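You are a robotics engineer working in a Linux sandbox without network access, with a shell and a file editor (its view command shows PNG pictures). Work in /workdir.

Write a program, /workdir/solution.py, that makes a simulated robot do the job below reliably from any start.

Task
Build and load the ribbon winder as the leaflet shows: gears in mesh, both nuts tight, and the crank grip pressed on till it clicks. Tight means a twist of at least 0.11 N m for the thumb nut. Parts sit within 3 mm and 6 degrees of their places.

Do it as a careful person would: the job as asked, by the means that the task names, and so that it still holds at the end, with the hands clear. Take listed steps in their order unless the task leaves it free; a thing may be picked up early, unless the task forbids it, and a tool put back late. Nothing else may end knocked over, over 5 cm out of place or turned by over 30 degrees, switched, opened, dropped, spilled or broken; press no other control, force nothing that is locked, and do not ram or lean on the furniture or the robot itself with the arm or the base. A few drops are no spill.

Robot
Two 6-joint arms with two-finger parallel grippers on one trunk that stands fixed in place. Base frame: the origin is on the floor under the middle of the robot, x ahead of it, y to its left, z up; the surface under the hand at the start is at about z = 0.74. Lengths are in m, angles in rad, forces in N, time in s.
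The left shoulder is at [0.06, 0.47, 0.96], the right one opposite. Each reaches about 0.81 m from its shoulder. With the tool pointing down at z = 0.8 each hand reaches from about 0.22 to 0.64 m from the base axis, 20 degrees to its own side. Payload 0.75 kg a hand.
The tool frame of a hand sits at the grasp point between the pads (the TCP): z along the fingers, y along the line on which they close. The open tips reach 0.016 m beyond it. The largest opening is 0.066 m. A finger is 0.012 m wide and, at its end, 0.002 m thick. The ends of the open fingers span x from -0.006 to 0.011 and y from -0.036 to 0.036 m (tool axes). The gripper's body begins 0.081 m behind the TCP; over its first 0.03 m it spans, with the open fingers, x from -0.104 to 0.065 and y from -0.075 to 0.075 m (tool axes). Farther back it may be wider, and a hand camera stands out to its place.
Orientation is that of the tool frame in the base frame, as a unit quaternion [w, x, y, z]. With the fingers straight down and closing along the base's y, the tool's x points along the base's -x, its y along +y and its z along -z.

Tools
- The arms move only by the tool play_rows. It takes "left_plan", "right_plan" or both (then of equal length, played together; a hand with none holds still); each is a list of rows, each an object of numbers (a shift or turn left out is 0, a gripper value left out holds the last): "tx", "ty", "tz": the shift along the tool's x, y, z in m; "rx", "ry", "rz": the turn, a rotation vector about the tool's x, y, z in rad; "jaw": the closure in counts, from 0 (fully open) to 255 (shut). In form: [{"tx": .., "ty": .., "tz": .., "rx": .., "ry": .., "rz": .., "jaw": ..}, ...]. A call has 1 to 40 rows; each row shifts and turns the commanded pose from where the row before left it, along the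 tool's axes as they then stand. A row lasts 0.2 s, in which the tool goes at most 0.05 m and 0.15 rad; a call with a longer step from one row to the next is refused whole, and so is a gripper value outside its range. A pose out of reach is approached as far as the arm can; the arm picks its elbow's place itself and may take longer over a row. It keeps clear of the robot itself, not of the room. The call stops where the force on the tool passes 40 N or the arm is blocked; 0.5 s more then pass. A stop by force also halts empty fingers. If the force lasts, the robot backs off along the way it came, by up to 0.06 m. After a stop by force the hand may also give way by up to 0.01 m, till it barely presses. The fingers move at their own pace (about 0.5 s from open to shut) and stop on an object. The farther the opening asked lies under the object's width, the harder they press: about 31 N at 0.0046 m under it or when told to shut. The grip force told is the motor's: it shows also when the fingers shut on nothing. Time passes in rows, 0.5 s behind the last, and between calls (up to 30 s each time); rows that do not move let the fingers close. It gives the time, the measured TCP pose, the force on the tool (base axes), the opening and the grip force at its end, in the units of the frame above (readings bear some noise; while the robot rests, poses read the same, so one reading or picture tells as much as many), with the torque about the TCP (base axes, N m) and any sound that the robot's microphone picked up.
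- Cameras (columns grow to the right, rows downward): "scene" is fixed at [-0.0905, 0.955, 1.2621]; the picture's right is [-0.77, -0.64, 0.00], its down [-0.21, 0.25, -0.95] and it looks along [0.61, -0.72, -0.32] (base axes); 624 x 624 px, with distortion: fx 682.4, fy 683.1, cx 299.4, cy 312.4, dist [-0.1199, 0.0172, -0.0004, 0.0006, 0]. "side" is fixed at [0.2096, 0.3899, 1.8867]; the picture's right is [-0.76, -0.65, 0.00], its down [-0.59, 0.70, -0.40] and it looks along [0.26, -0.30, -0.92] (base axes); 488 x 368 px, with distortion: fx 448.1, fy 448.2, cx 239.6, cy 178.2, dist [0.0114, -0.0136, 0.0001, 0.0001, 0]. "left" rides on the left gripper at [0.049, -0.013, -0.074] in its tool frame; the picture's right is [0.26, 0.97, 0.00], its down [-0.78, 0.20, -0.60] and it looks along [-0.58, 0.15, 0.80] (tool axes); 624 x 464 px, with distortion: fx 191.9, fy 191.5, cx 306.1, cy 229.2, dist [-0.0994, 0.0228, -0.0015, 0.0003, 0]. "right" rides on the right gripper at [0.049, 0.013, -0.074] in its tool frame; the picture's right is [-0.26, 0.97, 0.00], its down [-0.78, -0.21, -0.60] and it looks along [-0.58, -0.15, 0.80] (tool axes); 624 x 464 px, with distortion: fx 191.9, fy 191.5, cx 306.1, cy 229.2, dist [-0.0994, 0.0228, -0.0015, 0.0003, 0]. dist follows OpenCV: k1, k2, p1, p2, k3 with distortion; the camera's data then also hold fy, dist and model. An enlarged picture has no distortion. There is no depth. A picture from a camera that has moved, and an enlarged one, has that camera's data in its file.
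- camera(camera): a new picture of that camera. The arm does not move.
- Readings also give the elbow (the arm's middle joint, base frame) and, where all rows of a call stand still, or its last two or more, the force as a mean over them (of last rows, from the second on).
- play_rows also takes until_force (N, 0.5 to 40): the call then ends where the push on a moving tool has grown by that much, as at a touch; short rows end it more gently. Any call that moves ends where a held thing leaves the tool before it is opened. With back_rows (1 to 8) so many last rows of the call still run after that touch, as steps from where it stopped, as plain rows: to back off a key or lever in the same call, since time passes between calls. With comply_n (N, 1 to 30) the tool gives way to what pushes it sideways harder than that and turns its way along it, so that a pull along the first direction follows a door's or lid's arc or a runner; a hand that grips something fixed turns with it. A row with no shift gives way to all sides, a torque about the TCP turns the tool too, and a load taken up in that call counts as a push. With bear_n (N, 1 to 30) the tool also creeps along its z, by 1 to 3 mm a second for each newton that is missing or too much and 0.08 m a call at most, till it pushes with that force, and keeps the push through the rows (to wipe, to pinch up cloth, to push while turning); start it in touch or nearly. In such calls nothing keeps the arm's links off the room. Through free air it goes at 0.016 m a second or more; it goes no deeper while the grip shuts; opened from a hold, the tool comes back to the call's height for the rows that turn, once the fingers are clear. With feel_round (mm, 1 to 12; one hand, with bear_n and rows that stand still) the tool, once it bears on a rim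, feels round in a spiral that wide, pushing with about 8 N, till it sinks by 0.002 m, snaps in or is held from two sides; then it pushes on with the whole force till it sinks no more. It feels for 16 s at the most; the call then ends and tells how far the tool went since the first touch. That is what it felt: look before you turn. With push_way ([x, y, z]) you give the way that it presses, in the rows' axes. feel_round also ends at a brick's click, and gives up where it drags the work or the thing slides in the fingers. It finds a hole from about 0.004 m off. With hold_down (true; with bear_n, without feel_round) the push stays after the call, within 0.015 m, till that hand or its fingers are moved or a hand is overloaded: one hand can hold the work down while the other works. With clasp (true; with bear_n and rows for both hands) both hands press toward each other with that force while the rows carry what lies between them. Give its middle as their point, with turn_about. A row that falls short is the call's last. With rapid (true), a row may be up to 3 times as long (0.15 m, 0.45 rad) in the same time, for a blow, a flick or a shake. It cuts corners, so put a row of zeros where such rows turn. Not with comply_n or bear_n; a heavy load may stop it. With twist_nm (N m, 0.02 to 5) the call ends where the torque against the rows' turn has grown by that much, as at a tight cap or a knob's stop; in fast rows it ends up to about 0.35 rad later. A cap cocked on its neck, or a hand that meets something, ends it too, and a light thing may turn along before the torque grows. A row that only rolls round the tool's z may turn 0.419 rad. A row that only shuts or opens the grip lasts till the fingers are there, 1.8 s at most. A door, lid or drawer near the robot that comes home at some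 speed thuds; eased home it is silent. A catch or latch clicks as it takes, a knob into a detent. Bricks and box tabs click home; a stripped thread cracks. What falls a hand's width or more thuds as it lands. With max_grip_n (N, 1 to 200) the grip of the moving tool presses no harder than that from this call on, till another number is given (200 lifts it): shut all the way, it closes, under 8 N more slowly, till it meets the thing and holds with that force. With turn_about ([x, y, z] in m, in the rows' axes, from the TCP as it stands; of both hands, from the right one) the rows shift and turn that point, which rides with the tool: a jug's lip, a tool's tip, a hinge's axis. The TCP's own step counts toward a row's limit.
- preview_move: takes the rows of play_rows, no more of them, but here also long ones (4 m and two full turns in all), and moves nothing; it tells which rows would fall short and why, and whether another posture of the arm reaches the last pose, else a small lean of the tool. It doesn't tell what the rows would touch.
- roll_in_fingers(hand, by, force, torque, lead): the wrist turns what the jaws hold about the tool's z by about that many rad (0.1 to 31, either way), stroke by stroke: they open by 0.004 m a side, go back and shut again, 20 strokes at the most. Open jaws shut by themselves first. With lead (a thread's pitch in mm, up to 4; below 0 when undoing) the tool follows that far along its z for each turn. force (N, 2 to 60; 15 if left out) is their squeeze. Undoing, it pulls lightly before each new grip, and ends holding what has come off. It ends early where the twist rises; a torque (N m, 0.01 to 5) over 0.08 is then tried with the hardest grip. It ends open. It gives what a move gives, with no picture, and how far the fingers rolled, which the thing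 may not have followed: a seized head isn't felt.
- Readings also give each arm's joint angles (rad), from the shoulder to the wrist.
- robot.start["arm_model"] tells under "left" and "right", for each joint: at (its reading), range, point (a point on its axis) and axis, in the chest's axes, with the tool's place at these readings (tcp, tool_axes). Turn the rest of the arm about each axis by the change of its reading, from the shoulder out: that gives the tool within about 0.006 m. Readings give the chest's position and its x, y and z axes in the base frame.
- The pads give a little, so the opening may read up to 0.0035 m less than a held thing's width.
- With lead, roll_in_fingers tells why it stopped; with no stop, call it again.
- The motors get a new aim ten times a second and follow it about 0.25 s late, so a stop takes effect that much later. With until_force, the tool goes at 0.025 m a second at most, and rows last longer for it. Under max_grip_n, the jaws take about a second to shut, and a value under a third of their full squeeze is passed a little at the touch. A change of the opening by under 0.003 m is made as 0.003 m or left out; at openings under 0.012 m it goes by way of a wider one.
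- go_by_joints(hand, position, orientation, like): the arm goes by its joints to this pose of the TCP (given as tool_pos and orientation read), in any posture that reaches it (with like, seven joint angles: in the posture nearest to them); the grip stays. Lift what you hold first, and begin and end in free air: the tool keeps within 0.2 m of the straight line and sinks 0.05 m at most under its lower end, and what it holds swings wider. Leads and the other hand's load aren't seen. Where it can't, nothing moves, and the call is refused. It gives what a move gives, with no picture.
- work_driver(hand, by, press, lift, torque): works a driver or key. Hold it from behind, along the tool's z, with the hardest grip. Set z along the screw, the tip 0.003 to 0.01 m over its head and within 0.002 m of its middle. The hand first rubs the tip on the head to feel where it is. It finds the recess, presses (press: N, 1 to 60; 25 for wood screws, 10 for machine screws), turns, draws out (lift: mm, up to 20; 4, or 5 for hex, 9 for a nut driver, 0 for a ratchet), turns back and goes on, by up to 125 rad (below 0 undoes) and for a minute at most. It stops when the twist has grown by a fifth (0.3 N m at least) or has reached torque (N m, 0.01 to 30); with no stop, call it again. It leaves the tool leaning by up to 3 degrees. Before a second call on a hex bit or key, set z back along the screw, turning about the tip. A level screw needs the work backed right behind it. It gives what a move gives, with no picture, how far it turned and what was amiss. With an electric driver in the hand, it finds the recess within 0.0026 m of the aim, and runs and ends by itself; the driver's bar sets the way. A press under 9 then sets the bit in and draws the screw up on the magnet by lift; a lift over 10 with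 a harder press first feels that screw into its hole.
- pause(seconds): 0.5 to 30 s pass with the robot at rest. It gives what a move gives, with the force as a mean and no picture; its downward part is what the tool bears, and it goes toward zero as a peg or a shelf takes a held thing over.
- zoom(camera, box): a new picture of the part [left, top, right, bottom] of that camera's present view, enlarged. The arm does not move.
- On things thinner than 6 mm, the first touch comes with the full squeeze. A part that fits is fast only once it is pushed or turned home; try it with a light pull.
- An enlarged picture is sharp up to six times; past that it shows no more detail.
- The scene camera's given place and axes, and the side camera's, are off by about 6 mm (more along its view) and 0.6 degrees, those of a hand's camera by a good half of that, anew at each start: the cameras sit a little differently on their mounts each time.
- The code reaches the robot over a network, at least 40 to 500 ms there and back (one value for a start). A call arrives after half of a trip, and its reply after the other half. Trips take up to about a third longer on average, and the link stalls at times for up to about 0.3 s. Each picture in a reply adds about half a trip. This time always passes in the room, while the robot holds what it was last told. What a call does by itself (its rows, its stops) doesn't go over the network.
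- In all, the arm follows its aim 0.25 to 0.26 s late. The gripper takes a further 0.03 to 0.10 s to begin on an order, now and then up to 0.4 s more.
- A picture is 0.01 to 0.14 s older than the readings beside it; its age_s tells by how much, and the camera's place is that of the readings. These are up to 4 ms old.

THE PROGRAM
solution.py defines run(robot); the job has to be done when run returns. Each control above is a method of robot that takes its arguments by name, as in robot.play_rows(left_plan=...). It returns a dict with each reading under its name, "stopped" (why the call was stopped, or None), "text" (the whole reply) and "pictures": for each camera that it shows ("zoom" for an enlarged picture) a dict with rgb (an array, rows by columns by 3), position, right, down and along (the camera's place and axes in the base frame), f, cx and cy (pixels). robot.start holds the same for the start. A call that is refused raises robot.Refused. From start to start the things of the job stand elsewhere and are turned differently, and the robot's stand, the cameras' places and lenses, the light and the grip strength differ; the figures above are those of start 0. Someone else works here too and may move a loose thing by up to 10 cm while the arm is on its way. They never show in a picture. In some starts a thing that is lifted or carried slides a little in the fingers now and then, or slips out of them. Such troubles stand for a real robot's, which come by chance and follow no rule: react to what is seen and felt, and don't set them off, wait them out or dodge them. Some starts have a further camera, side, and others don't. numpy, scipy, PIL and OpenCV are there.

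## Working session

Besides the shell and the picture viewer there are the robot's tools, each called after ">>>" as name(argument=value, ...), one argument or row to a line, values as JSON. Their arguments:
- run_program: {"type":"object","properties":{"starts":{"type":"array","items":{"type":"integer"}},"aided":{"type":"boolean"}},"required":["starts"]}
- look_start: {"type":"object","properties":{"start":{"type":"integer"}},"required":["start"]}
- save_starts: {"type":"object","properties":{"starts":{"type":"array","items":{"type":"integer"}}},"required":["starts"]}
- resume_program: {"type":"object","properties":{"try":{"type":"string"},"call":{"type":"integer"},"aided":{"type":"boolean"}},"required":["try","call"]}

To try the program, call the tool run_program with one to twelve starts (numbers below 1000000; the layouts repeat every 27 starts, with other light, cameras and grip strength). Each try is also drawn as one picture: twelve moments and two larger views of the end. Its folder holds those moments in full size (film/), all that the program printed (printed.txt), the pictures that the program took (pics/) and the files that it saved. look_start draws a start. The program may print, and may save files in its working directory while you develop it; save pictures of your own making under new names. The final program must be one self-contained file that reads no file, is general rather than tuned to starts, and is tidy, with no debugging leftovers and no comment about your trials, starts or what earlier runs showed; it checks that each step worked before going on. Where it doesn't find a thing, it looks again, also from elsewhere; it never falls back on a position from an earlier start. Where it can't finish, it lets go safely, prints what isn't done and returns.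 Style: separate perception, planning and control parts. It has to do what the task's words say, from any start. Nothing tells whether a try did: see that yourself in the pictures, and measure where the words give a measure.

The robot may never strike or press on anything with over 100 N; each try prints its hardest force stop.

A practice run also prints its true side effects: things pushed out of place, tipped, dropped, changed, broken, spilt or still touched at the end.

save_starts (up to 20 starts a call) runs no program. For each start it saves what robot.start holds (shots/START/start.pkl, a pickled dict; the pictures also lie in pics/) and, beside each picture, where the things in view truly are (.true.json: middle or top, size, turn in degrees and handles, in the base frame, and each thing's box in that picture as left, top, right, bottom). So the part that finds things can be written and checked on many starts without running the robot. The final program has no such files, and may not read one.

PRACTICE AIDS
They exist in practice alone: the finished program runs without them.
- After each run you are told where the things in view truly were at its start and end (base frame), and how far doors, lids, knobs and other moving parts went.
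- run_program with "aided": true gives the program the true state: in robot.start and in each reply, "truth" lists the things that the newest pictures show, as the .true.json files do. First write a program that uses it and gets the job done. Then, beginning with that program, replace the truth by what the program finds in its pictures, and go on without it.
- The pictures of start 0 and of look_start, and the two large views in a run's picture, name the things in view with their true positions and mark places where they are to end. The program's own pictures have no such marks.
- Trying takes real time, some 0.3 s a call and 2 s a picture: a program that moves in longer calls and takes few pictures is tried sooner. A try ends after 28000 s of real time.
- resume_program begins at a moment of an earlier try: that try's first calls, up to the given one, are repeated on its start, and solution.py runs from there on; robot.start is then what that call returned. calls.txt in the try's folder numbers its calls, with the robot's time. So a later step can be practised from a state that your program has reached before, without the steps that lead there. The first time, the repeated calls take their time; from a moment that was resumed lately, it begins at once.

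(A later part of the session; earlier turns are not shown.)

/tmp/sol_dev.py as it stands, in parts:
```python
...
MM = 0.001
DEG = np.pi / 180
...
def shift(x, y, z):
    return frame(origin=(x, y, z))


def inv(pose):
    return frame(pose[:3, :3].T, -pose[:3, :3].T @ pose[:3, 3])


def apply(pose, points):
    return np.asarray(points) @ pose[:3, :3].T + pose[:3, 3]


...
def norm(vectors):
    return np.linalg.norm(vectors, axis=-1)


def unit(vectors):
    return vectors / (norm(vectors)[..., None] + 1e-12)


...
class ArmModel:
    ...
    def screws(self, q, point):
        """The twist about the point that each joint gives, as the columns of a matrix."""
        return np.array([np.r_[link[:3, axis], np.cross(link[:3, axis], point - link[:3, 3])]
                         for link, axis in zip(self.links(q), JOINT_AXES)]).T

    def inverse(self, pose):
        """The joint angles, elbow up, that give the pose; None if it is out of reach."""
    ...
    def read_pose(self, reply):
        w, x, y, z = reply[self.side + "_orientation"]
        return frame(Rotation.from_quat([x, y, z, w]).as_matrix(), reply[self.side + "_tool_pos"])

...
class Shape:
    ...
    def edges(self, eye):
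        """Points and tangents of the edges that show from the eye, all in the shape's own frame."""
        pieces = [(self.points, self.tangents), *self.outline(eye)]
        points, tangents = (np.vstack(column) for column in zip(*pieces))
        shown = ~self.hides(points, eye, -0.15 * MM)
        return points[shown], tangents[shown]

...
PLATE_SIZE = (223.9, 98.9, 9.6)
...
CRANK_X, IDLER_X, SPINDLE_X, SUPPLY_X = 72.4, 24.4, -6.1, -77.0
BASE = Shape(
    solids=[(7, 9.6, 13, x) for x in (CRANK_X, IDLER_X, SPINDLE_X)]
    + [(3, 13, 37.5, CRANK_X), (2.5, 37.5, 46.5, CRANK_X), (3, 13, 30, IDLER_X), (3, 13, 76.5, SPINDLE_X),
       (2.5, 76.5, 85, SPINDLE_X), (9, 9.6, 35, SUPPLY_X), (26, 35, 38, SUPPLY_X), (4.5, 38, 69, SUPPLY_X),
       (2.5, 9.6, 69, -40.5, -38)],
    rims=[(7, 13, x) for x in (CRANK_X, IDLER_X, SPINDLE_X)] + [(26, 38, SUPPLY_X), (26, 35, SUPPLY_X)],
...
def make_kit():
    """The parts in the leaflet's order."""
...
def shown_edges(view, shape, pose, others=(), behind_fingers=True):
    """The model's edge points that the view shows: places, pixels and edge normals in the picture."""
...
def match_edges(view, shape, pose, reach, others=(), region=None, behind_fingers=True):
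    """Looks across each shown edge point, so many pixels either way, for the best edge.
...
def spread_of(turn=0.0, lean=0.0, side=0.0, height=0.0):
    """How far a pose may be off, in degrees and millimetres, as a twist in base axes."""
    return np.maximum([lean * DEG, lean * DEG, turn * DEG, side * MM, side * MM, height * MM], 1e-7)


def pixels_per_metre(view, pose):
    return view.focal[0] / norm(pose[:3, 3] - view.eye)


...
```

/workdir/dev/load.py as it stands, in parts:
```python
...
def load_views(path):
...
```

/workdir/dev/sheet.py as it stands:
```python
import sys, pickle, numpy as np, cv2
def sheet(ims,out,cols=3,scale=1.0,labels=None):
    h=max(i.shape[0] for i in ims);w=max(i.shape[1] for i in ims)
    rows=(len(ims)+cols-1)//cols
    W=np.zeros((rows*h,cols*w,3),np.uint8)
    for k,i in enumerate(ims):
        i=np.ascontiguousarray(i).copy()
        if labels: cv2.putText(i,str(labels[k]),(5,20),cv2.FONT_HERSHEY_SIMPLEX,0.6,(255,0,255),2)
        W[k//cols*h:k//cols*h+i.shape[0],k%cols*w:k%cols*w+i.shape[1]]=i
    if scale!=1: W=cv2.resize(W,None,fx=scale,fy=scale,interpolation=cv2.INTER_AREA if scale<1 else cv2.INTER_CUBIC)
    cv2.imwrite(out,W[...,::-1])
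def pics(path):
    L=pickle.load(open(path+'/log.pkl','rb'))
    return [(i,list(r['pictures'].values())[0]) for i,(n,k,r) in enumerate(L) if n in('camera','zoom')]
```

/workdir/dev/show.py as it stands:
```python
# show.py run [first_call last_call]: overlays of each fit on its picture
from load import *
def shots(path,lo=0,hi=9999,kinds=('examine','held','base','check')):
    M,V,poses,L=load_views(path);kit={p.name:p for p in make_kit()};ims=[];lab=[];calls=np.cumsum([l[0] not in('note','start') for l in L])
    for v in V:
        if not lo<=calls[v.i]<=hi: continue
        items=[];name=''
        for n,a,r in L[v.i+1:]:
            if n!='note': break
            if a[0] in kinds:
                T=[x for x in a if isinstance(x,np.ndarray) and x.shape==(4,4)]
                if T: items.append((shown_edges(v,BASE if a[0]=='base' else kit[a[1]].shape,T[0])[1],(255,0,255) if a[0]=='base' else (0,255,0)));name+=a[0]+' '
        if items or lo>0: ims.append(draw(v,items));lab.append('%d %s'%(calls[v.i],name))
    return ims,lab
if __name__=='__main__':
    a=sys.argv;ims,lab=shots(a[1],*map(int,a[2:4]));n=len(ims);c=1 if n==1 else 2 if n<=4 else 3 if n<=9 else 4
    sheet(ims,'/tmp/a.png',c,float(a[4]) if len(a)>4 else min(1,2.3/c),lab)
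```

>>> resume_program(
  try="012_start1",
  call=112,
)

```text
start 1: the program ran to its end; ended at 354 s after 127 calls; force stops 0; side effects: none; picture: runs/013_start1/film.png
truly, at the start (base frame, m): winder base middle [0.545, 0.011, 0.783], turned -114.0 degrees; large gear middle [0.615, -0.205, 0.766], turned -90.0 degrees; small gear middle [0.62, -0.31, 0.763], turned -90.0 degrees; geared spindle middle [0.62, 0.248, 0.785], turned -88.0 degrees; empty core middle [0.532, 0.243, 0.766], turned -96.0 degrees; top flange middle [0.616, 0.353, 0.76], turned -88.0 degrees; supply roll middle [0.537, 0.33, 0.766], turned -104.0 degrees; thumb nut middle [0.44, -0.257, 0.76], turned -3.0 degrees; thumb nut middle [0.532, -0.26, 0.76], turned -123.0 degrees; crank grip middle [0.385, -0.268, 0.747], turned -176.0 degrees; gear board middle [0.555, -0.25, 0.747], turned -90.0 degrees; spool board middle [0.553, 0.296, 0.747], turned -88.0 degrees
truly, at the end (base frame, m): winder base middle [0.376, -0.015, 0.783], turned -124.0 degrees; large gear middle [0.337, -0.076, 0.765], turned -79.0 degrees; small gear middle [0.363, -0.035, 0.762], turned -45.0 degrees; geared spindle middle [0.62, 0.248, 0.785], turned -88.0 degrees; empty core middle [0.532, 0.243, 0.766], turned -96.0 degrees; top flange middle [0.616, 0.353, 0.76], turned -88.0 degrees; supply roll middle [0.537, 0.33, 0.766], turned -104.0 degrees; thumb nut middle [0.44, -0.257, 0.76], turned -3.0 degrees; thumb nut middle [0.532, -0.26, 0.76], turned -123.0 degrees; crank grip middle [0.385, -0.268, 0.747], turned -176.0 degrees; gear board middle [0.555, -0.25, 0.747], turned -90.0 degrees; spool board middle [0.553, 0.296, 0.747], turned -88.0 degrees; winder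 leaflet middle [0.818, 0.059, 0.873], turned -94.0 degrees
```

```bash
cd /workdir; cat > dev/t.py <<'E'
from load import *
M,V,poses,L=load_views('runs/013_start1');m=M['right'];prev=None
np.set_printoptions(precision=1)
for n,a,r in L:
    if n=='note':
        if a[0] in('joint','still'): print('\n',a,end=' ');j=a[1] if a[0]=='joint' else j
        continue
    if n=='start': continue
    T=m.read_pose(r)
    if prev is not None and 'j' in dir():
        q=m.inverse(prev);S=m.screws(q,prev[:3,3])[3:,:3];d=np.linalg.solve(S,T[:3,3]-prev[:3,3])*1e3
        print('%.1f%s'%(d[j],'' if abs(np.delete(d,j)).max()<.7 else '*'),end=' ')
    prev=T
E
python dev/t.py
```

```text
 ('joint', 0) -0.1 -0.0 -0.3 0.2 0.3* 0.9 1.3 1.1 1.2 0.4* 1.9* 1.7 0.0 0.1 -0.8* -3.1* 0.0* -1.6 -0.1 -1.2 -2.3 -0.3 -0.0 -0.1 -0.9* -2.1 1.0 0.3 1.6 1.1* 0.1* 0.1 1.7 0.3 2.1* 0.8 1.4* 1.3* -0.1* 
 ('still',) 0.7 0.4 -0.0 
 ('joint', 1) 1.6* -0.1* 0.2 1.7* 3.9* 4.7* 1.1* 1.1 1.1 4.7* 0.1 0.2 0.4 -0.4 -0.2 -0.0 -0.3 -2.3* 1.8* -0.4 -0.0 -1.7* -1.7* -1.5 -4.6 -0.6 0.7* -0.1 1.2* 1.3* -2.3* -0.0 2.7* 2.6 0.7 1.5 4.2* 0.3 0.1* 
 ('still',) 1.2* 1.8* -0.8* 
 ('joint', 2) -0.0 2.0 3.6* -0.0 0.2 5.4* 0.2 5.8* 0.1 0.2 4.0* 1.4 1.3* 0.3 -1.5* -4.1* -0.3 -0.4 -0.3 -4.1 -1.3* -0.5 -5.7 -0.6 -3.7 -1.7 -1.3* 2.4* 0.2 2.0 0.5 1.3 6.1 -0.1 4.0 1.0 0.8 1.9* 0.5 
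 ('still',) 2.3 1.2 0.6 
```

```bash
cd /workdir; cat > dev/basefit.py <<'E'
from load import *
def collect(paths):
    G=[]
    for path in paths:
        M,V,poses,L=load_views(path);kit={p.name:p for p in make_kit()};mounted=[]
        for v in V:
            N=list(itertools.takewhile(lambda l:l[0]=='note',L[v.i+1:]));B=[a[2] for n,a,r in N if a[0]=='base'];H=[(kit[a[1]].shape,a[3]) for n,a,r in N if a[0]=='held']
            done=[a[1] for n,a,r in L[:v.i] if n=='note' and a[0]=='state']
            if B: G.append([v,B[0],H,[p for p in make_kit() if p.name.split()[0] in done]])
    return G
def fit(G):
    keys={};rows=[];C=np.array([(CRANK_X,0),(IDLER_X,0),(SPINDLE_X,0),(SUPPLY_X,0),(-40.5,-38)]);NM='crank idler spindle supply guide'.split()
    for gi,(v,T,H,P) in enumerate(G):
        oth=H+[(p.shape,T@shift(p.post[0]*MM,0,p.post[2]*MM)) for p in P]
        m=match_edges(v,BASE,T,max(2.5,.001*pixels_per_metre(v,T)),oth);pts=shown_edges(v,BASE,T,oth)[0];loc=apply(inv(T),pts)/MM;ep,et=BASE.edges(apply(inv(T),v.eye))
        for i in np.where(m.weights>.4)[0]:
            t=et[norm(ep/MM-loc[i]).argmin()];s=m.rows[i,3:]@T[:3,:3];p=loc[i];co={}
            if abs(p[2]-PLATE_SIZE[2])<.01:
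                ax=1 if abs(t[0])>.5 else 0;co[('plate','xy'[ax])]=s[ax]*np.sign(p[ax]);co[('plate','z')]=s[2]
            else:
                c=np.argmin([abs(norm(p[:2]-c)-(26 if k==3 and 34.9<p[2]<38.1 and abs(t[2])<.5 else 3)) for k,c in enumerate(C)]);d=np.r_[p[:2]-C[c],0]
                co[(NM[c],'x')]=s[0];co[(NM[c],'y')]=s[1];k=(round(norm(d),1),round(p[2],1) if abs(t[2])<.5 else 'side');co[('r',*k)]=s@unit(d)
                if k[1]!='side': co[('z',*k)]=s[2]
            for k in co: keys.setdefault(k,len(keys))
            rows.append((gi,m.rows[i],co,m.misses[i],m.weights[i]))
    n=6*len(G);A=np.zeros((len(rows),n+len(keys)));b=np.array([r[3] for r in rows]);w=np.array([r[4] for r in rows])
    for i,(gi,r,co,_,_) in enumerate(rows):
        A[i,6*gi:6*gi+6]=r
        for k,x in co.items(): A[i,n+keys[k]]=x
    s=np.r_[np.tile(spread_of(3,.3,3,1),len(G)),[.001]*len(keys)];x=np.zeros(A.shape[1])
    for it in range(10):
        W=w/(1+((b-A@x)/.5)**2)/2;H=A.T@(A*W[:,None])+np.diag(s**-2);x=np.linalg.solve(H,A.T@(W*b))
    sd=np.sqrt(np.diag(np.linalg.inv(H)))
    print('res',np.median(abs(b)),np.median(abs(b-A@x)));print('; '.join('%s %.2f±%.2f'%(' '.join(map(str,k)),x[n+j]/MM,sd[n+j]/MM) for k,j in sorted(keys.items(),key=str)))
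    print(np.c_[x[:n].reshape(-1,6)[:,:3]/DEG,x[:n].reshape(-1,6)[:,3:]/MM])
if __name__=='__main__': fit(collect(sys.argv[1:]))
E
python dev/basefit.py runs/011_start1 runs/012_start1; python dev/show.py runs/012_start1 125 125 2
```

```text
res 0.18159347772598267 0.12107915475726591
crank x -0.17±0.37; crank y 0.02±0.19; guide x -0.48±0.71; guide y 0.00±0.21; idler x -0.10±0.33; idler y 0.05±0.17; plate x -0.30±0.42; plate y 0.13±0.19; plate z -0.33±0.50; r 2.5 side 0.07±0.07; r 26.0 35.0 -0.03±0.18; r 26.0 38.0 -0.10±0.13; r 3.0 side -0.15±0.05; r 4.5 side -0.07±0.10; r 7.0 13.0 0.00±0.07; r 9.0 side -0.41±0.73; spindle x -0.21±0.28; spindle y 0.04±0.15; supply x -0.35±0.40; supply y -0.05±0.22; z 26.0 35.0 0.31±0.52; z 26.0 38.0 -0.08±0.47; z 7.0 13.0 0.08±0.50
[[-0.03 -0.07 -0.05  0.04 -0.16  0.02]
 [-0.06  0.04 -0.02 -0.09 -0.16 -0.06]
 [-0.03 -0.05 -0.04  0.03 -0.15  0.02]
 [-0.05  0.05 -0.01 -0.12 -0.17 -0.05]
 [ 0.01 -0.01  0.01 -0.1  -0.2  -0.08]
 [-0.04  0.04  0.01  0.11  0.11 -0.04]
 [ 0.05 -0.02  0.04 -0.21 -0.28  0.16]]
```

View /tmp/a.png

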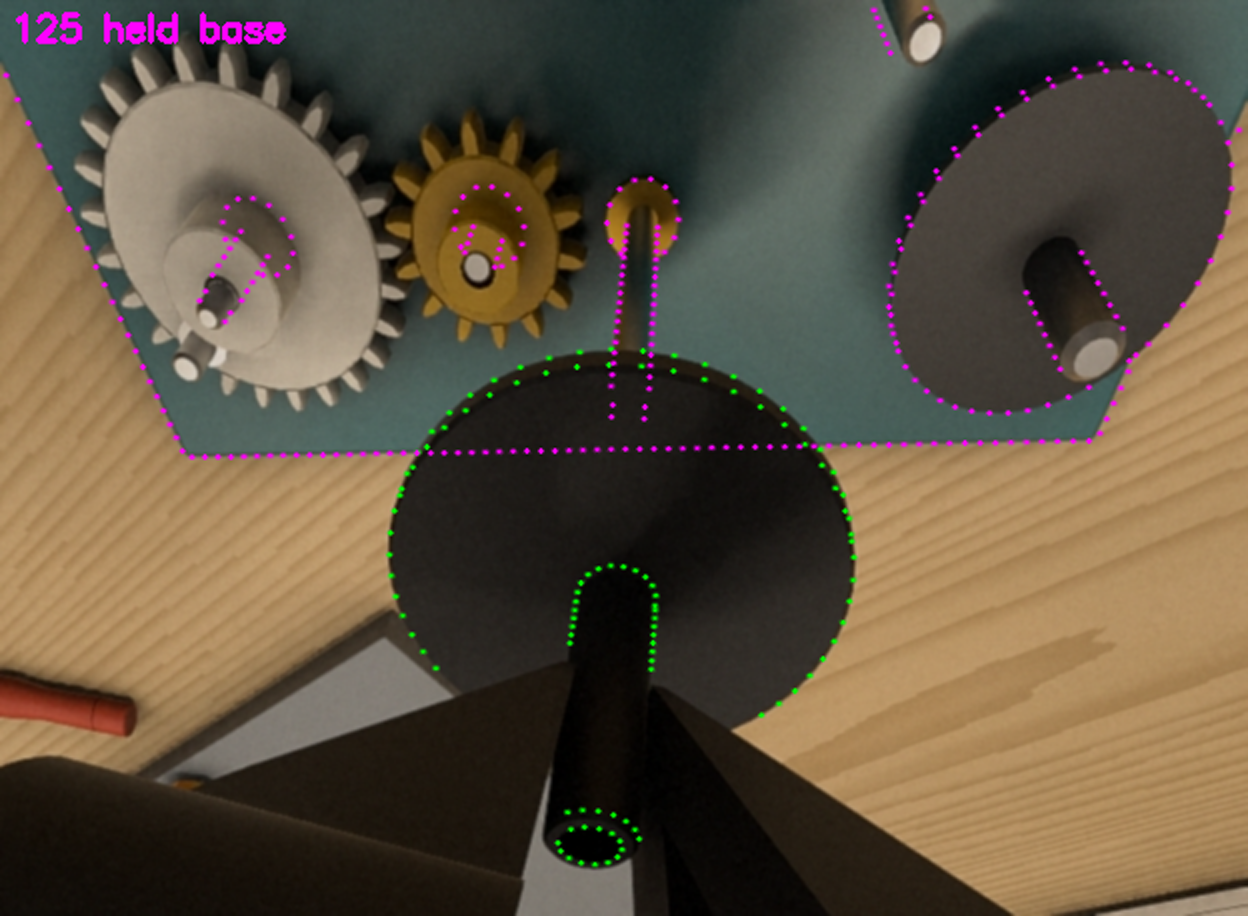

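```bash
cd /workdir; ls; wc -l src/*.py dev/*.py; cat src/00_head.py src/10_arm.py
```

```text
dev
pics
runs
shots
solution.py
src
start0
   113 src/00_head.py
   133 src/10_arm.py
   177 src/20_shapes.py
    80 src/25_scene.py
   154 src/30_view.py
   133 src/35_calib.py
   210 src/40_fit.py
   272 src/50_plan.py
   172 src/60_control.py
   244 src/70_job.py
    36 dev/basefit.py
    59 dev/cal1.py
    42 dev/cal2.py
    11 dev/cmds.py
    40 dev/dims.py
    24 dev/e2.py
    25 dev/e3.py
    25 dev/e4.py
    16 dev/e5.py
    45 dev/e6.py
    13 dev/e7.py
    10 dev/e8.py
    17 dev/e9.py
    61 dev/fing.py
    65 dev/fing2.py
    49 dev/geo.py
    23 dev/geo2.py
    92 dev/kin.py
    52 dev/load.py
    34 dev/logger.py
    14 dev/sheet.py
    17 dev/show.py
    13 dev/t.py
    16 dev/t2.py
    16 dev/t3.py
     8 dev/trace.py
    27 dev/vis.py
  2538 total
"""Builds and loads the ribbon winder.

The file has five parts: geometry and models, perception, planning, control and the job itself.
Lengths are in metres unless a table says millimetres; poses are 4 x 4 matrices in the base frame.
"""
import functools
import itertools
from dataclasses import dataclass

import cv2
import numpy as np
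from scipy import interpolate, ndimage
from scipy.spatial.transform import Rotation

MM = 0.001
DEG = np.pi / 180
UP = np.array([0.0, 0.0, 1.0])
BALL = np.vstack([np.eye(3), -np.eye(3), np.array(list(itertools.product((-1, 1), repeat=3))) / np.sqrt(3)])
SIDES = {"right": -1, "left": 1}


class Trouble(Exception):
    """A step that did not work out."""


# ======================================================================================
# Geometry
# ======================================================================================

def rot(vector):
    return cv2.Rodrigues(np.asarray(vector, float))[0]


def rotvec(matrix):
    return Rotation.from_matrix(matrix).as_rotvec()


def ry(angle):
    c, s = np.cos(angle), np.sin(angle)
    return np.array([[c, 0, s], [0, 1, 0], [-s, 0, c]])


def rz(angle):
    c, s = np.cos(angle), np.sin(angle)
    return np.array([[c, -s, 0], [s, c, 0], [0, 0, 1]])


def frame(axes=np.eye(3), origin=(0, 0, 0)):
    pose = np.eye(4)
    pose[:3, :3], pose[:3, 3] = axes, origin
    return pose


def shift(x, y, z):
    return frame(origin=(x, y, z))


def inv(pose):
    return frame(pose[:3, :3].T, -pose[:3, :3].T @ pose[:3, 3])


def apply(pose, points):
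    return np.asarray(points) @ pose[:3, :3].T + pose[:3, 3]


def twisted(pose, twist):
    """The pose turned about its own origin by twist[:3] and moved by twist[3:], in base axes."""
    return frame(rot(twist[:3]) @ pose[:3, :3], pose[:3, 3] + twist[3:])


def twist_between(start, end):
    return np.r_[rotvec(end[:3, :3] @ start[:3, :3].T), end[:3, 3] - start[:3, 3]]


def raised(pose, height):
    return shift(0, 0, height) @ pose


def norm(vectors):
    return np.linalg.norm(vectors, axis=-1)


def unit(vectors):
    return vectors / (norm(vectors)[..., None] + 1e-12)


def wrap(angle):
    return (angle + np.pi) % (2 * np.pi) - np.pi


def ramp(values, low, high):
    return np.clip((values - low) / (high - low), 0, 1).astype(np.float32)


def bearing(vector):
    return np.arctan2(vector[1], vector[0])


def yaw_of(pose):
    return bearing(pose[:3, 0])


def lean_of(pose):
    return np.arccos(np.clip(pose[2, 2], -1, 1))


def turn_onto(start, end):
    """The least rotation that takes one unit vector to another."""
    axis = np.cross(start, end)
    if norm(axis) < 1e-9:
        axis = 1e-9 * np.cross(start, [0.6, 0.8, 0])
    return rot(axis / norm(axis) * np.arctan2(norm(axis), start @ end))


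# ======================================================================================
# Model of an arm and its gripper
# ======================================================================================

UPPER_ARM = np.array([0.06, 0.0, 0.3])
FOREARM = 0.3
HAND = 0.1997
JOINT_AXES = (2, 1, 1, 2, 1, 2)
JOINT_RANGE = np.array([[-2.9, 2.9], [-1.7, 1.22], [0.3, 3.0], [-2.9, 2.9], [-1.75, 2.1], [-2.9, 2.9]])
FULL_GAP = 0.066
TIP = 0.016
PINCH = np.array([0.0036, 0.0, TIP])


class ArmModel:
    """Kinematics of one arm, with the joint offsets and the camera mount found by calibration."""

    def __init__(self, side, start):
        self.side = side
        self.signs = np.array([-1, 1, 1, -1, 1, -1]) if side == "left" else np.ones(6)
        self.shoulder = np.add(start["chest position"], start["arm_model"][side]["point"][1])
        picture = start["pictures"][side]
        axes = Rotation.from_matrix(np.transpose([picture[key] for key in ("right", "down", "along")]))
        self.given_mount = inv(self.read_pose(start)) @ frame(axes.as_matrix(), picture["position"])
        self.errors = np.zeros(12)
        self.tint = np.zeros(2)

    @property
    def offsets(self):
        return self.errors[:6]

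    @property
    def mount(self):
        return twisted(self.given_mount, self.errors[6:])

    def links(self, q):
        steps = (frame(rz(q[0]), self.shoulder), frame(ry(q[1])), frame(ry(q[2]), UPPER_ARM),
                 frame(rz(q[3]), FOREARM * UP), frame(ry(q[4])), frame(rz(q[5]), HAND * UP))
        return list(itertools.accumulate(steps, np.matmul))

    def forward(self, q):
        return self.links(q)[-1]

    def screws(self, q, point):
        """The twist about the point that each joint gives, as the columns of a matrix."""
        return np.array([np.r_[link[:3, axis], np.cross(link[:3, axis], point - link[:3, 3])]
                         for link, axis in zip(self.links(q), JOINT_AXES)]).T

    def inverse(self, pose):
        """The joint angles, elbow up, that give the pose; None if it is out of reach."""
        wrist = pose[:3, 3] - HAND * pose[:3, 2] - self.shoulder
        upper, crook = norm(UPPER_ARM), np.arctan2(UPPER_ARM[0], UPPER_ARM[2])
        cosine = (wrist @ wrist - upper ** 2 - FOREARM ** 2) / (2 * upper * FOREARM)
        if abs(cosine) > 1:
            return None
        bend = np.arccos(cosine)
        waist = bearing(wrist)
        shoulder = (np.arctan2(norm(wrist[:2]), wrist[2]) - crook
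                    - np.arctan2(FOREARM * np.sin(bend), upper + FOREARM * cosine))
        rest = (rz(waist) @ ry(shoulder + bend + crook)).T @ pose[:3, :3]
        return np.array([waist, shoulder, bend + crook, bearing(rest[:, 2]), lean_of(rest),
                         np.arctan2(rest[2, 1], -rest[2, 0])])

    def read_pose(self, reply):
        w, x, y, z = reply[self.side + "_orientation"]
        return frame(Rotation.from_quat([x, y, z, w]).as_matrix(), reply[self.side + "_tool_pos"])

    def read_joints(self, reply):
        return np.array(reply[self.side + "_joint angles"])[[0, 1, 3, 4, 5, 6]] * self.signs

    def true_pose(self, reply):
        """Where the tool really is when the motors read as in the reply."""
        q = self.read_joints(reply)
        return self.forward(q + self.offsets) @ inv(self.forward(q)) @ self.read_pose(reply)


def finger_ridges(back, gap, sign):
    """The four corners of a finger's section, so far behind its tip, in the tool frame."""
    low, high = -1.28 * MM - 0.358 * back, 8.58 * MM + 0.199 * back
    inner, outer = gap / 2 - 0.07 * MM + 0.1 * back, gap / 2 + 1.82 * MM + 0.443 * back
    return np.array([[x, sign * y, TIP - back] for x, y in
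                     ((low, inner), (high, inner), (high, outer), (low, outer))])


class Hull:
    """A convex body between two four-cornered sections."""

    def __init__(self, front, back):
        self.corners = np.vstack([front, back])
        faces = [front, back] + [np.array([front[i - 1], front[i], back[i]]) for i in range(4)]
        normals = unit(np.array([np.cross(face[1] - face[0], face[2] - face[0]) for face in faces]))
        anchors = np.array([face[0] for face in faces])
        self.normals = normals * np.sign(np.sum(normals * (anchors - self.corners.mean(0)), 1))[:, None]
        self.levels = np.sum(self.normals * anchors, 1)

    @classmethod
    def box(cls, xs, ys, zs):
        ring = ((xs[0], ys[0]), (xs[1], ys[0]), (xs[1], ys[1]), (xs[0], ys[1]))
        return cls(*(np.array([[x, y, z] for x, y in ring]) for z in zs))

    def skin(self, step):
        """Points all over the body's faces."""
        def spread(start, end):
            return np.linspace(start, end, int(np.max(norm(end - start)) / step) + 2).reshape(-1, 3)
        front, back = self.corners[:4], self.corners[4:]
        faces = [(front[i - 1], front[i], back[i - 1], back[i]) for i in range(4)] + [(*front[:2], *front[:1:-1])]
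        return np.vstack([spread(*np.split(spread(np.array([a, c]), np.array([b, d])).reshape(-1, 2, 3), 2, 1))
                          for a, b, c, d in faces])

    def entry(self, eye, rays, margin):
        """How far each ray goes till it meets the body; infinite if it misses."""
        rate = rays @ self.normals.T
        with np.errstate(divide="ignore", invalid="ignore"):
            reach = (self.levels + margin - self.normals @ eye) / rate
        near, far = np.where(rate < 0, reach, 0).max(-1), np.where(rate >= 0, reach, np.inf).min(-1)
        return np.where(near < far, near, np.inf)


def finger_hulls(gap):
    hulls = []
    for sign in (1, -1):
        hulls.append(Hull(finger_ridges(0, gap, sign), finger_ridges(0.06, gap, sign)))
        knuckle = [finger_ridges(back, gap, sign) for back in (0.045, 0.097)]
        knuckle[0][1:3, 0] += 0.002
        knuckle[1][1:3, 0] += 0.006
        hulls.append(Hull(*knuckle))
    return hulls


BODY_HULLS = [Hull.box((-0.107, 0.068), (-0.078, 0.078), (-0.14, -0.078)),
              Hull.box((0.03, 0.068), (-0.032, 0.032), (-0.09, -0.068))]
```

```bash
cd /workdir; cat src/60_control.py src/70_job.py
```

```text
# ======================================================================================
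# Control
# ======================================================================================

ROW_SHIFT, ROW_TURN = 0.048, 0.145
LEAD_LIMIT = np.array([0.2, 0.2, 0.2, 0.07, 0.07, 0.04])
JOINT_DRAG = np.array([0.003, 0.02, 0.005, 0.004, 0.005, 0.005])


class Link:
    """The robot, with its newest readings."""

    def __init__(self, robot):
        self.robot, self.reply = robot, robot.start

    def call(self, name, **arguments):
        try:
            reply = getattr(self.robot, name)(**arguments)
        except self.robot.Refused as refusal:
            raise Trouble(f"{name} was refused: {refusal}") from None
        if "time_s" in reply:
            self.reply = reply
        return reply


class Arm:
    """Moves one arm to true poses.

    Each joint trails its command by a sag and, against its motion, by a drag. Both are added to the
    command, and both are learnt from where the joint comes to rest.
    """

    def __init__(self, link, side):
        self.link, self.side = link, side
        self.model = ArmModel(side, link.reply)
        self.lens = link.reply["pictures"][side]
        self.command = self.model.read_pose(link.reply)
        self.lag = np.c_[np.zeros(6), JOINT_DRAG]
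        self.doubt = np.array([np.diag([drag, 0.3 * drag]) ** 2 for drag in JOINT_DRAG])

    @property
    def pose(self):
        return self.model.true_pose(self.link.reply)

    @property
    def joints(self):
        return self.model.inverse(self.model.read_pose(self.link.reply)) + self.model.offsets

    @property
    def gap(self):
        return self.link.reply[self.side + "_finger_gap"]

    @property
    def force(self):
        return np.array(self.link.reply[self.side + "_wrist_force"])

    def play(self, commands, jaw=None, **options):
        """Sends commanded poses as rows; gives the last reply."""
        rows = []
        for target in commands:
            start, whole = self.command, twist_between(self.command, target)
            count = int(max(norm(whole[:3]) / ROW_TURN, norm(whole[3:]) / ROW_SHIFT)) + 1
            for share in np.arange(1, count + 1) / count:
                pose = between(start, target, share)
                step = inv(self.command) @ pose
                values = np.r_[step[:3, 3], rotvec(step[:3, :3])].tolist()
                rows.append(dict(zip(("tx", "ty", "tz", "rx", "ry", "rz"), values)))
                self.command = pose
        if jaw is not None:
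            rows[0]["jaw"] = jaw
        for first in range(0, len(rows), 40):
            reply = self.link.call("play_rows", **{self.side + "_plan": rows[first:first + 40]}, **options)
            if reply["stopped"]:
                self.resync()
                break
        return reply

    def resync(self):
        """Takes up the command anew after the robot has changed it by itself."""
        self.command = self.model.read_pose(self.link.reply)
        self.doubt[:, 0, 0] += JOINT_DRAG ** 2

    def follow(self, path, free=True, **options):
        """Follows true joint angles. In free air the arm learns from where it ends."""
        start = self.joints
        steps = np.diff(np.vstack([start, *path]), axis=0)
        way, commands = np.zeros(6), []
        for q, step in zip(path, steps):
            way = np.where(abs(step) > 5e-5, np.sign(step), way)
            commands.append(q - self.model.offsets + self.lag[:, 0] + self.lag[:, 1] * way)
        commands += [commands[-1], commands[-1] - self.lag[:, 1] * way]
        reply = self.play([self.model.forward(q) for q in commands], **options)
        if reply["stopped"]:
            raise Trouble(f"the {self.side} arm was stopped: {reply['stopped']}")
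        if free:
            self.learn(start, path[-1], way)

    def learn(self, start, aim, way):
        travel = norm(aim[:3] - start[:3]) + 0.3 * norm(aim[3:] - start[3:])
        for joint, (miss, moved) in enumerate(zip(aim - self.joints, self.joints - start)):
            drag, doubt = JOINT_DRAG[joint], self.doubt[joint]
            doubt += np.diag([0.05 + travel, 0.02 + 0.2 * travel]) ** 2 * drag ** 2 / 4
            if abs(moved) > 0.001 or abs(miss) > 0.001:
                row = np.array([1, way[joint]])
                gain = doubt @ row / (row @ doubt @ row + 0.002 ** 2)
                self.lag[joint] += gain * miss
                self.lag[joint, 1] = np.clip(self.lag[joint, 1], 0.3 * drag, 2 * drag)
                doubt -= np.outer(gain, row @ doubt)

    def line(self, pose, step=0.015, **options):
        """Goes straight to the pose, so far in each row."""
        self.follow(straight_path(self.model, self.pose, pose, step), **options)

    def swing(self, pose):
        self.follow(swing_path(self.model, self.pose, pose))

    def settle(self, pose, point=PINCH, within=0.7 * MM, tries=4):
        """Corrects till the point of the tool stands where the pose has it, most closely sideways."""
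        for _ in range(tries):
            miss = apply(pose, point) - apply(self.pose, point)
            if norm(miss * [1, 1, 0.3]) < within:
                return
            self.line(pose, 0.005)

    def lower(self, pose, give):
        """Goes down to the pose, aiming up to so much deeper where it lags; gives how far above it it ends."""
        extra = 0
        while True:
            self.line(raised(pose, -extra), 0.004, free=False)
            left = (apply(self.pose, PINCH) - apply(pose, PINCH))[2]
            if left < 0.8 * MM or extra >= give:
                return left
            extra = min(give, extra + max(left, 2 * MM))

    def haul(self, way):
        """Pulls what the fingers hold along the poses, aiming further ahead the more the tool lags."""
        poses = [between(a, b, share) for a, b in itertools.pairwise([self.pose, *way]) for share in np.linspace(0, 1, 20)]
        places, lead = np.array([pose[:2, 3] for pose in poses]), np.zeros(6)
        lengths = np.r_[0, np.cumsum(norm(np.diff(places, axis=0)))]
        for _ in range(40):
            done = lengths[norm(places - self.pose[:2, 3]).argmin()]
            if done > lengths[-1] - 0.005:
                break
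            aim = poses[np.searchsorted(lengths, min(done + 0.02, lengths[-1]))]
            command = twisted(self.model.forward(joints_toward(self.model, aim) - self.model.offsets + self.lag[:, 0]), lead)
            reply = self.play([between(self.command, command, share) for share in (0.25, 0.5, 0.75, 1)])
            lead = np.clip(lead + 0.5 * twist_between(self.pose, aim), -LEAD_LIMIT, LEAD_LIMIT)
            note("haul", twist_between(self.pose, aim), lead, self.force, self.gap, reply["stopped"])
            if reply["stopped"] or self.gap < 2 * MM:
                break
        self.line(self.pose, free=False)

    def jaws(self, gap, **options):
        """Opens the fingers to the gap; at zero they shut on what is between them."""
        self.play([self.command], jaw=int(round(255 * (1 - np.clip(gap / FULL_GAP, 0, 1)))), **options)

    def look(self):
        return View(self.link.call("camera", camera=self.side)["pictures"][self.side], self.model, self.link.reply)

    def zoom(self, box):
        reply = self.link.call("zoom", camera=self.side, box=[int(side) for side in box])
        return View(reply["pictures"]["zoom"], self.model, self.link.reply)


    def zoom_on(self, points):
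        """An enlarged picture that takes in all the points."""
        whole = View(self.lens, self.model, self.link.reply)
        pixels = np.clip(whole.project(points), 0, whole.size)
        half = np.clip(np.ptp(pixels, axis=0) / whole.size, 1 / 6, 1).max() * whole.size / 2
        middle = np.clip((pixels.min(0) + pixels.max(0)) / 2, half, whole.size - half)
        return self.zoom(np.r_[middle - half, middle + half])

# ======================================================================================
# The job
# ======================================================================================

SURVEY = [((0.42, 0.33, 0.98), 0, 25), ((0.52, 0.38, 0.95), 0, 25), ((0.50, 0.38, 0.96), 85, 10),
          ((0.50, 0.17, 0.96), -60, 5), ((0.45, 0.10, 0.95), 10, 25), ((0.36, 0.12, 0.96), 55, 10)]
FINGER_BOX = (180, 140, 440, 333)


def nowhere(points, margin):
    return np.zeros(len(points), bool)


class Job:
    """Takes the leaflet's steps in order, and checks each."""

    def __init__(self, robot):
        self.link = Link(robot)
        self.arms = {side: Arm(self.link, side) for side in SIDES}
        self.models = [arm.model for arm in self.arms.values()]
        self.scene = None

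    # ---- getting about ----

    def travel(self, arm, pose, part=None, held=None):
        load = np.zeros((0, 3)) if part is None else apply(held, part.shape.skin[::3])
        arm.follow(plan_travel(arm.model, Room(self.scene.relief([part])), arm.pose, pose, arm.gap, load))

    def park(self, arm):
        rest = hand_pose((0.3, SIDES[arm.side] * 0.45, 1.0), 0)
        if norm(rest[:3, 3] - arm.pose[:3, 3]) > 0.03:
            self.travel(arm, rest) if self.scene else arm.swing(rest)

    def use(self, side):
        """The arm of that side, once the other is out of its way."""
        self.park(next(arm for arm in self.arms.values() if arm.side != side))
        return self.arms[side]

    # ---- looking ----

    def tour(self, arm):
        """Pictures of the arm's half of the table."""
        views, sign = [], SIDES[arm.side]
        for (x, y, z), yaw, tilt in SURVEY:
            arm.swing(hand_pose((x, sign * y, z), -sign * yaw * DEG, tilt * DEG))
            views.append(arm.look())
        return views

    def survey(self):
        finger_views, views = [], []
        for side, sign in SIDES.items():
            arm = self.use(side)
            arm.swing(hand_pose((0.27, sign * 0.2, 0.9), 0, -0.2))
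            finger_views.append(arm.zoom(FINGER_BOX))
            if not calibrate_mount(finger_views[-1]):
                raise Trouble(f"the {side} camera does not see its fingers")
            own = self.tour(arm)
            balance_white(arm.model, own)
            views += own
        *boards, plate = calibrate_arms(self.models, finger_views, views)
        self.scene = read_scene(views, boards, plate)

    def search(self, part):
        """Looks for a part that is not where it was, first round there and then all over the table."""
        views = []
        near = sorted(SIDES, key=lambda side: norm(self.arms[side].pose[:3, 3] - self.scene.base[:3, 3]))
        part.pose = None
        for side in near:
            arm = self.use(side)
            arm.line(raised(arm.pose, max(0, self.scene.table + 0.16 - apply(arm.pose, PINCH)[2])))
            views += [arm.look()] + self.tour(arm)
            part.pose = find_part(views, self.scene, part)
            if part.pose is not None:
                return
        raise Trouble(f"the {part.name} is nowhere to be seen")

    def inspect(self, part, side, pose):
        """Looks closely at a part from the pose; False if it had to be searched for."""
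        arm = self.use(side)
        arm.jaws(FULL_GAP)
        self.travel(arm, pose)
        found = examine([arm.zoom_on(part.centre + (part.radius + 0.012) * BALL)], self.scene, part)
        if found is None:
            self.search(part)
            return False
        part.pose = found
        return True

    def measure_base(self):
        """Measures the base from above, and looks further round if it isn't there."""
        side, pose = plan_look(self.scene, self.models, self.scene.base[:3, 3] + 0.09 * UP)
        arm = self.use(side)
        self.travel(arm, pose)
        views = [arm.look()]
        pose, share = find_base(views, self.scene)
        if share < 0.5:
            pose, share = find_base(views + self.tour(arm), self.scene)
        note("base", round(share, 2), pose)
        if share < 0.4:
            raise Trouble("the base is nowhere to be seen")
        self.scene.move_base(pose)

    # ---- handling ----

    def take(self, part, planner):
        """Picks the part up by the planner's move; gives the move, the arm and the part's pose in the tool."""
        seen_from = None
        for _ in range(5):
            if part.pose is None:
                self.search(part)
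            move = planner()
            if move and seen_from is not None and norm(twist_between(seen_from, raised(move.take, 0.03))[3:]) < 0.03:
                break
            if move is None and seen_from is not None:
                raise Trouble(f"the {part.name} lies where no hand can take it")
            side, pose = (move.side, raised(move.take, 0.03)) if move else plan_look(self.scene, self.models, part.centre)
            seen_from = pose if self.inspect(part, side, pose) else None
        else:
            raise Trouble(f"the {part.name} could not be made out")
        arm = self.use(move.side)
        arm.jaws(move.width + OPENING)
        above = raised(move.take, apply(part.pose, part.shape.skin)[:, 2].max() - apply(move.take, PINCH)[2] + 0.004)
        self.travel(arm, above)
        arm.settle(above, within=MM)
        blocked = arm.lower(move.take, 0.004) > 0.003
        note("take", part.name, twist_between(arm.pose, move.take))
        if blocked:
            self.let_go(arm, move.width + OPENING)
            raise Trouble(f"the fingers did not get down to the {part.name}")
        arm.jaws(0)
        held = inv(arm.pose) @ part.pose
        held[1, 3] -= apply(held, part.pinch[1] * MM * UP)[1] * (move.width < 0.045 or part.shape is not GRIP)
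        note("gap", arm.gap)
        if not -0.004 < arm.gap - move.width < 0.003:
            self.let_go(arm, move.width + OPENING)
            raise Trouble(f"the {part.name} was missed")
        arm.line(raised(arm.pose, 0.02), 0.008)
        return move, arm, held

    def let_go(self, arm, gap):
        arm.jaws(gap)
        arm.line(raised(arm.pose, 0.03), 0.008)

    def sight(self, arm, part, held, around=()):
        """Looks at the held part and at some points; gives the picture and the part's pose in the tool."""
        view = arm.zoom_on(np.vstack([apply(arm.pose @ held, part.shape.skin[::7] * 1.1), *around]))
        held, share = fit_held(view, part, held)
        note("held", part.name, round(share, 2), view.tool @ held)
        if share < 0.25:
            raise Trouble(f"the {part.name} is not seen in the fingers")
        part.pose = view.tool @ held
        return view, held

    def stage(self, part, keep_out=nowhere):
        """Sets a part down where it is handier."""
        move, arm, held = self.take(part, lambda: plan_staging(self.scene, self.models, part, keep_out))
        self.travel(arm, raised(move.put, 0.015), part, held)
        _, held = self.sight(arm, part, held)
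        put = aligned(move.put, held, move.goal)
        arm.line(raised(put, 0.004), 0.006)
        arm.settle(raised(put, 0.004), within=MM)
        note("lower", arm.lower(raised(put, -0.001), 0.004))
        part.pose = self.scene.ground().resting(part.shape, arm.pose @ held)
        self.let_go(arm, move.width + OPENING)

    def bring_base(self):
        """Pulls the base to where the hands reach its posts, after clearing its way."""
        for _ in range(3):
            if base_in_reach(self.models, self.scene.base, 0.02):
                return
            way = plan_drag(self.scene, self.models)

            def swept(points, margin):
                return np.any([plate_covers(pose, points, margin) for pose in way], 0)

            for part in self.scene.parts:
                if part.pose is not None and not part.mounted and swept(part.centre, part.radius + 0.015):
                    self.stage(part, swept)
            self.tow(way)
        raise Trouble("the base could not be brought within reach")

    def tow(self, way):
        side, grasp = plan_towing_grasp(self.scene, self.models)
        arm = self.use(side)
        arm.jaws(0.024)
        self.travel(arm, raised(grasp, 0.03))
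        before = self.scene.base
        pose, share = fit_base([arm.look()], self.scene, before)
        note("base", round(share, 2), pose)
        self.scene.move_base(pose)
        grasp = shift(*(pose - before)[:3, 3]) @ grasp
        arm.line(grasp, 0.008)
        arm.settle(grasp, within=MM)
        arm.jaws(0)
        note("gap", arm.gap)
        start = arm.pose
        arm.haul([towing_pose(arm.model, start, pose, step) for step in way])
        towed = arm.pose @ inv(start) @ pose
        self.scene.move_base(frame(rz(yaw_of(towed)), (*towed[:2, 3], pose[2, 3])))
        arm.jaws(0.024)
        arm.line(raised(arm.pose, 0.07), 0.01)
        self.measure_base()

    def seat_of(self, part):
        x, _, seat = np.array(part.post) * MM
        if part.shape is GRIP:
            gear = inv(self.scene.base) @ self.scene.parts[0].pose
            x, y, _ = (x, 0, 0) + rz(yaw_of(gear)) @ (PIN_X * MM, 0, 0)
            return self.scene.base @ shift(x, y, seat)
        return self.scene.base @ shift(x, 0, seat)

    def offer(self, part):
        """Brings the part just over its post; gives the arm, the width held and the tool's pose at the seat."""
        def planner():
            return plan_move(self.scene, self.models, part, [(self.seat_of(part), 0)], part.shape in (NUT, GRIP))

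        for _ in range(3):
            if part.pose is None or planner():
                break
            self.stage(part)
        move, arm, held = self.take(part, planner)
        rise = (part.post[1] - part.post[2]) * MM
        self.travel(arm, raised(move.put, rise + 0.008), part, held)
        top = raised(self.seat_of(part), rise)[:3, 3]
        view, held = self.sight(arm, part, held, [top + 0.03 * BALL, top - 0.03 * UP + 0.04 * BALL])
        pose, share = fit_base([view], self.scene, self.scene.base)
        note("base", round(share, 2), pose, twist_between(self.scene.base, pose))
        self.scene.move_base(pose)
        seated = aligned(move.put, held, self.seat_of(part))
        arm.line(raised(seated, rise + 0.003), 0.004)
        arm.settle(raised(seated, rise + 0.003), held[:3, 3], 0.5 * MM)
        note("offer", apply(inv(self.seat_of(part)) @ arm.pose, held[:3, 3]) - rise * UP)
        return arm, move.width, held, seated, rise

    def mount(self, part):
        arm, width, held, seated, rise = self.offer(part)
        for height in sorted({rise - 0.006, max(0.009, rise - 0.025), 0.009, -0.001}, reverse=True):
            if height < rise - 0.005:
                left = arm.lower(raised(seated, height), 0.008)
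                note("lower", round(height / MM), apply(inv(self.seat_of(part)) @ arm.pose, held[:3, 3]), arm.force)
        part.pose, part.mounted = self.seat_of(part) @ frame(rz(yaw_of(inv(self.scene.base) @ arm.pose @ held))), True
        self.let_go(arm, width + OPENING)
        arm.zoom_on(part.centre + (part.radius + 0.02) * BALL)
```

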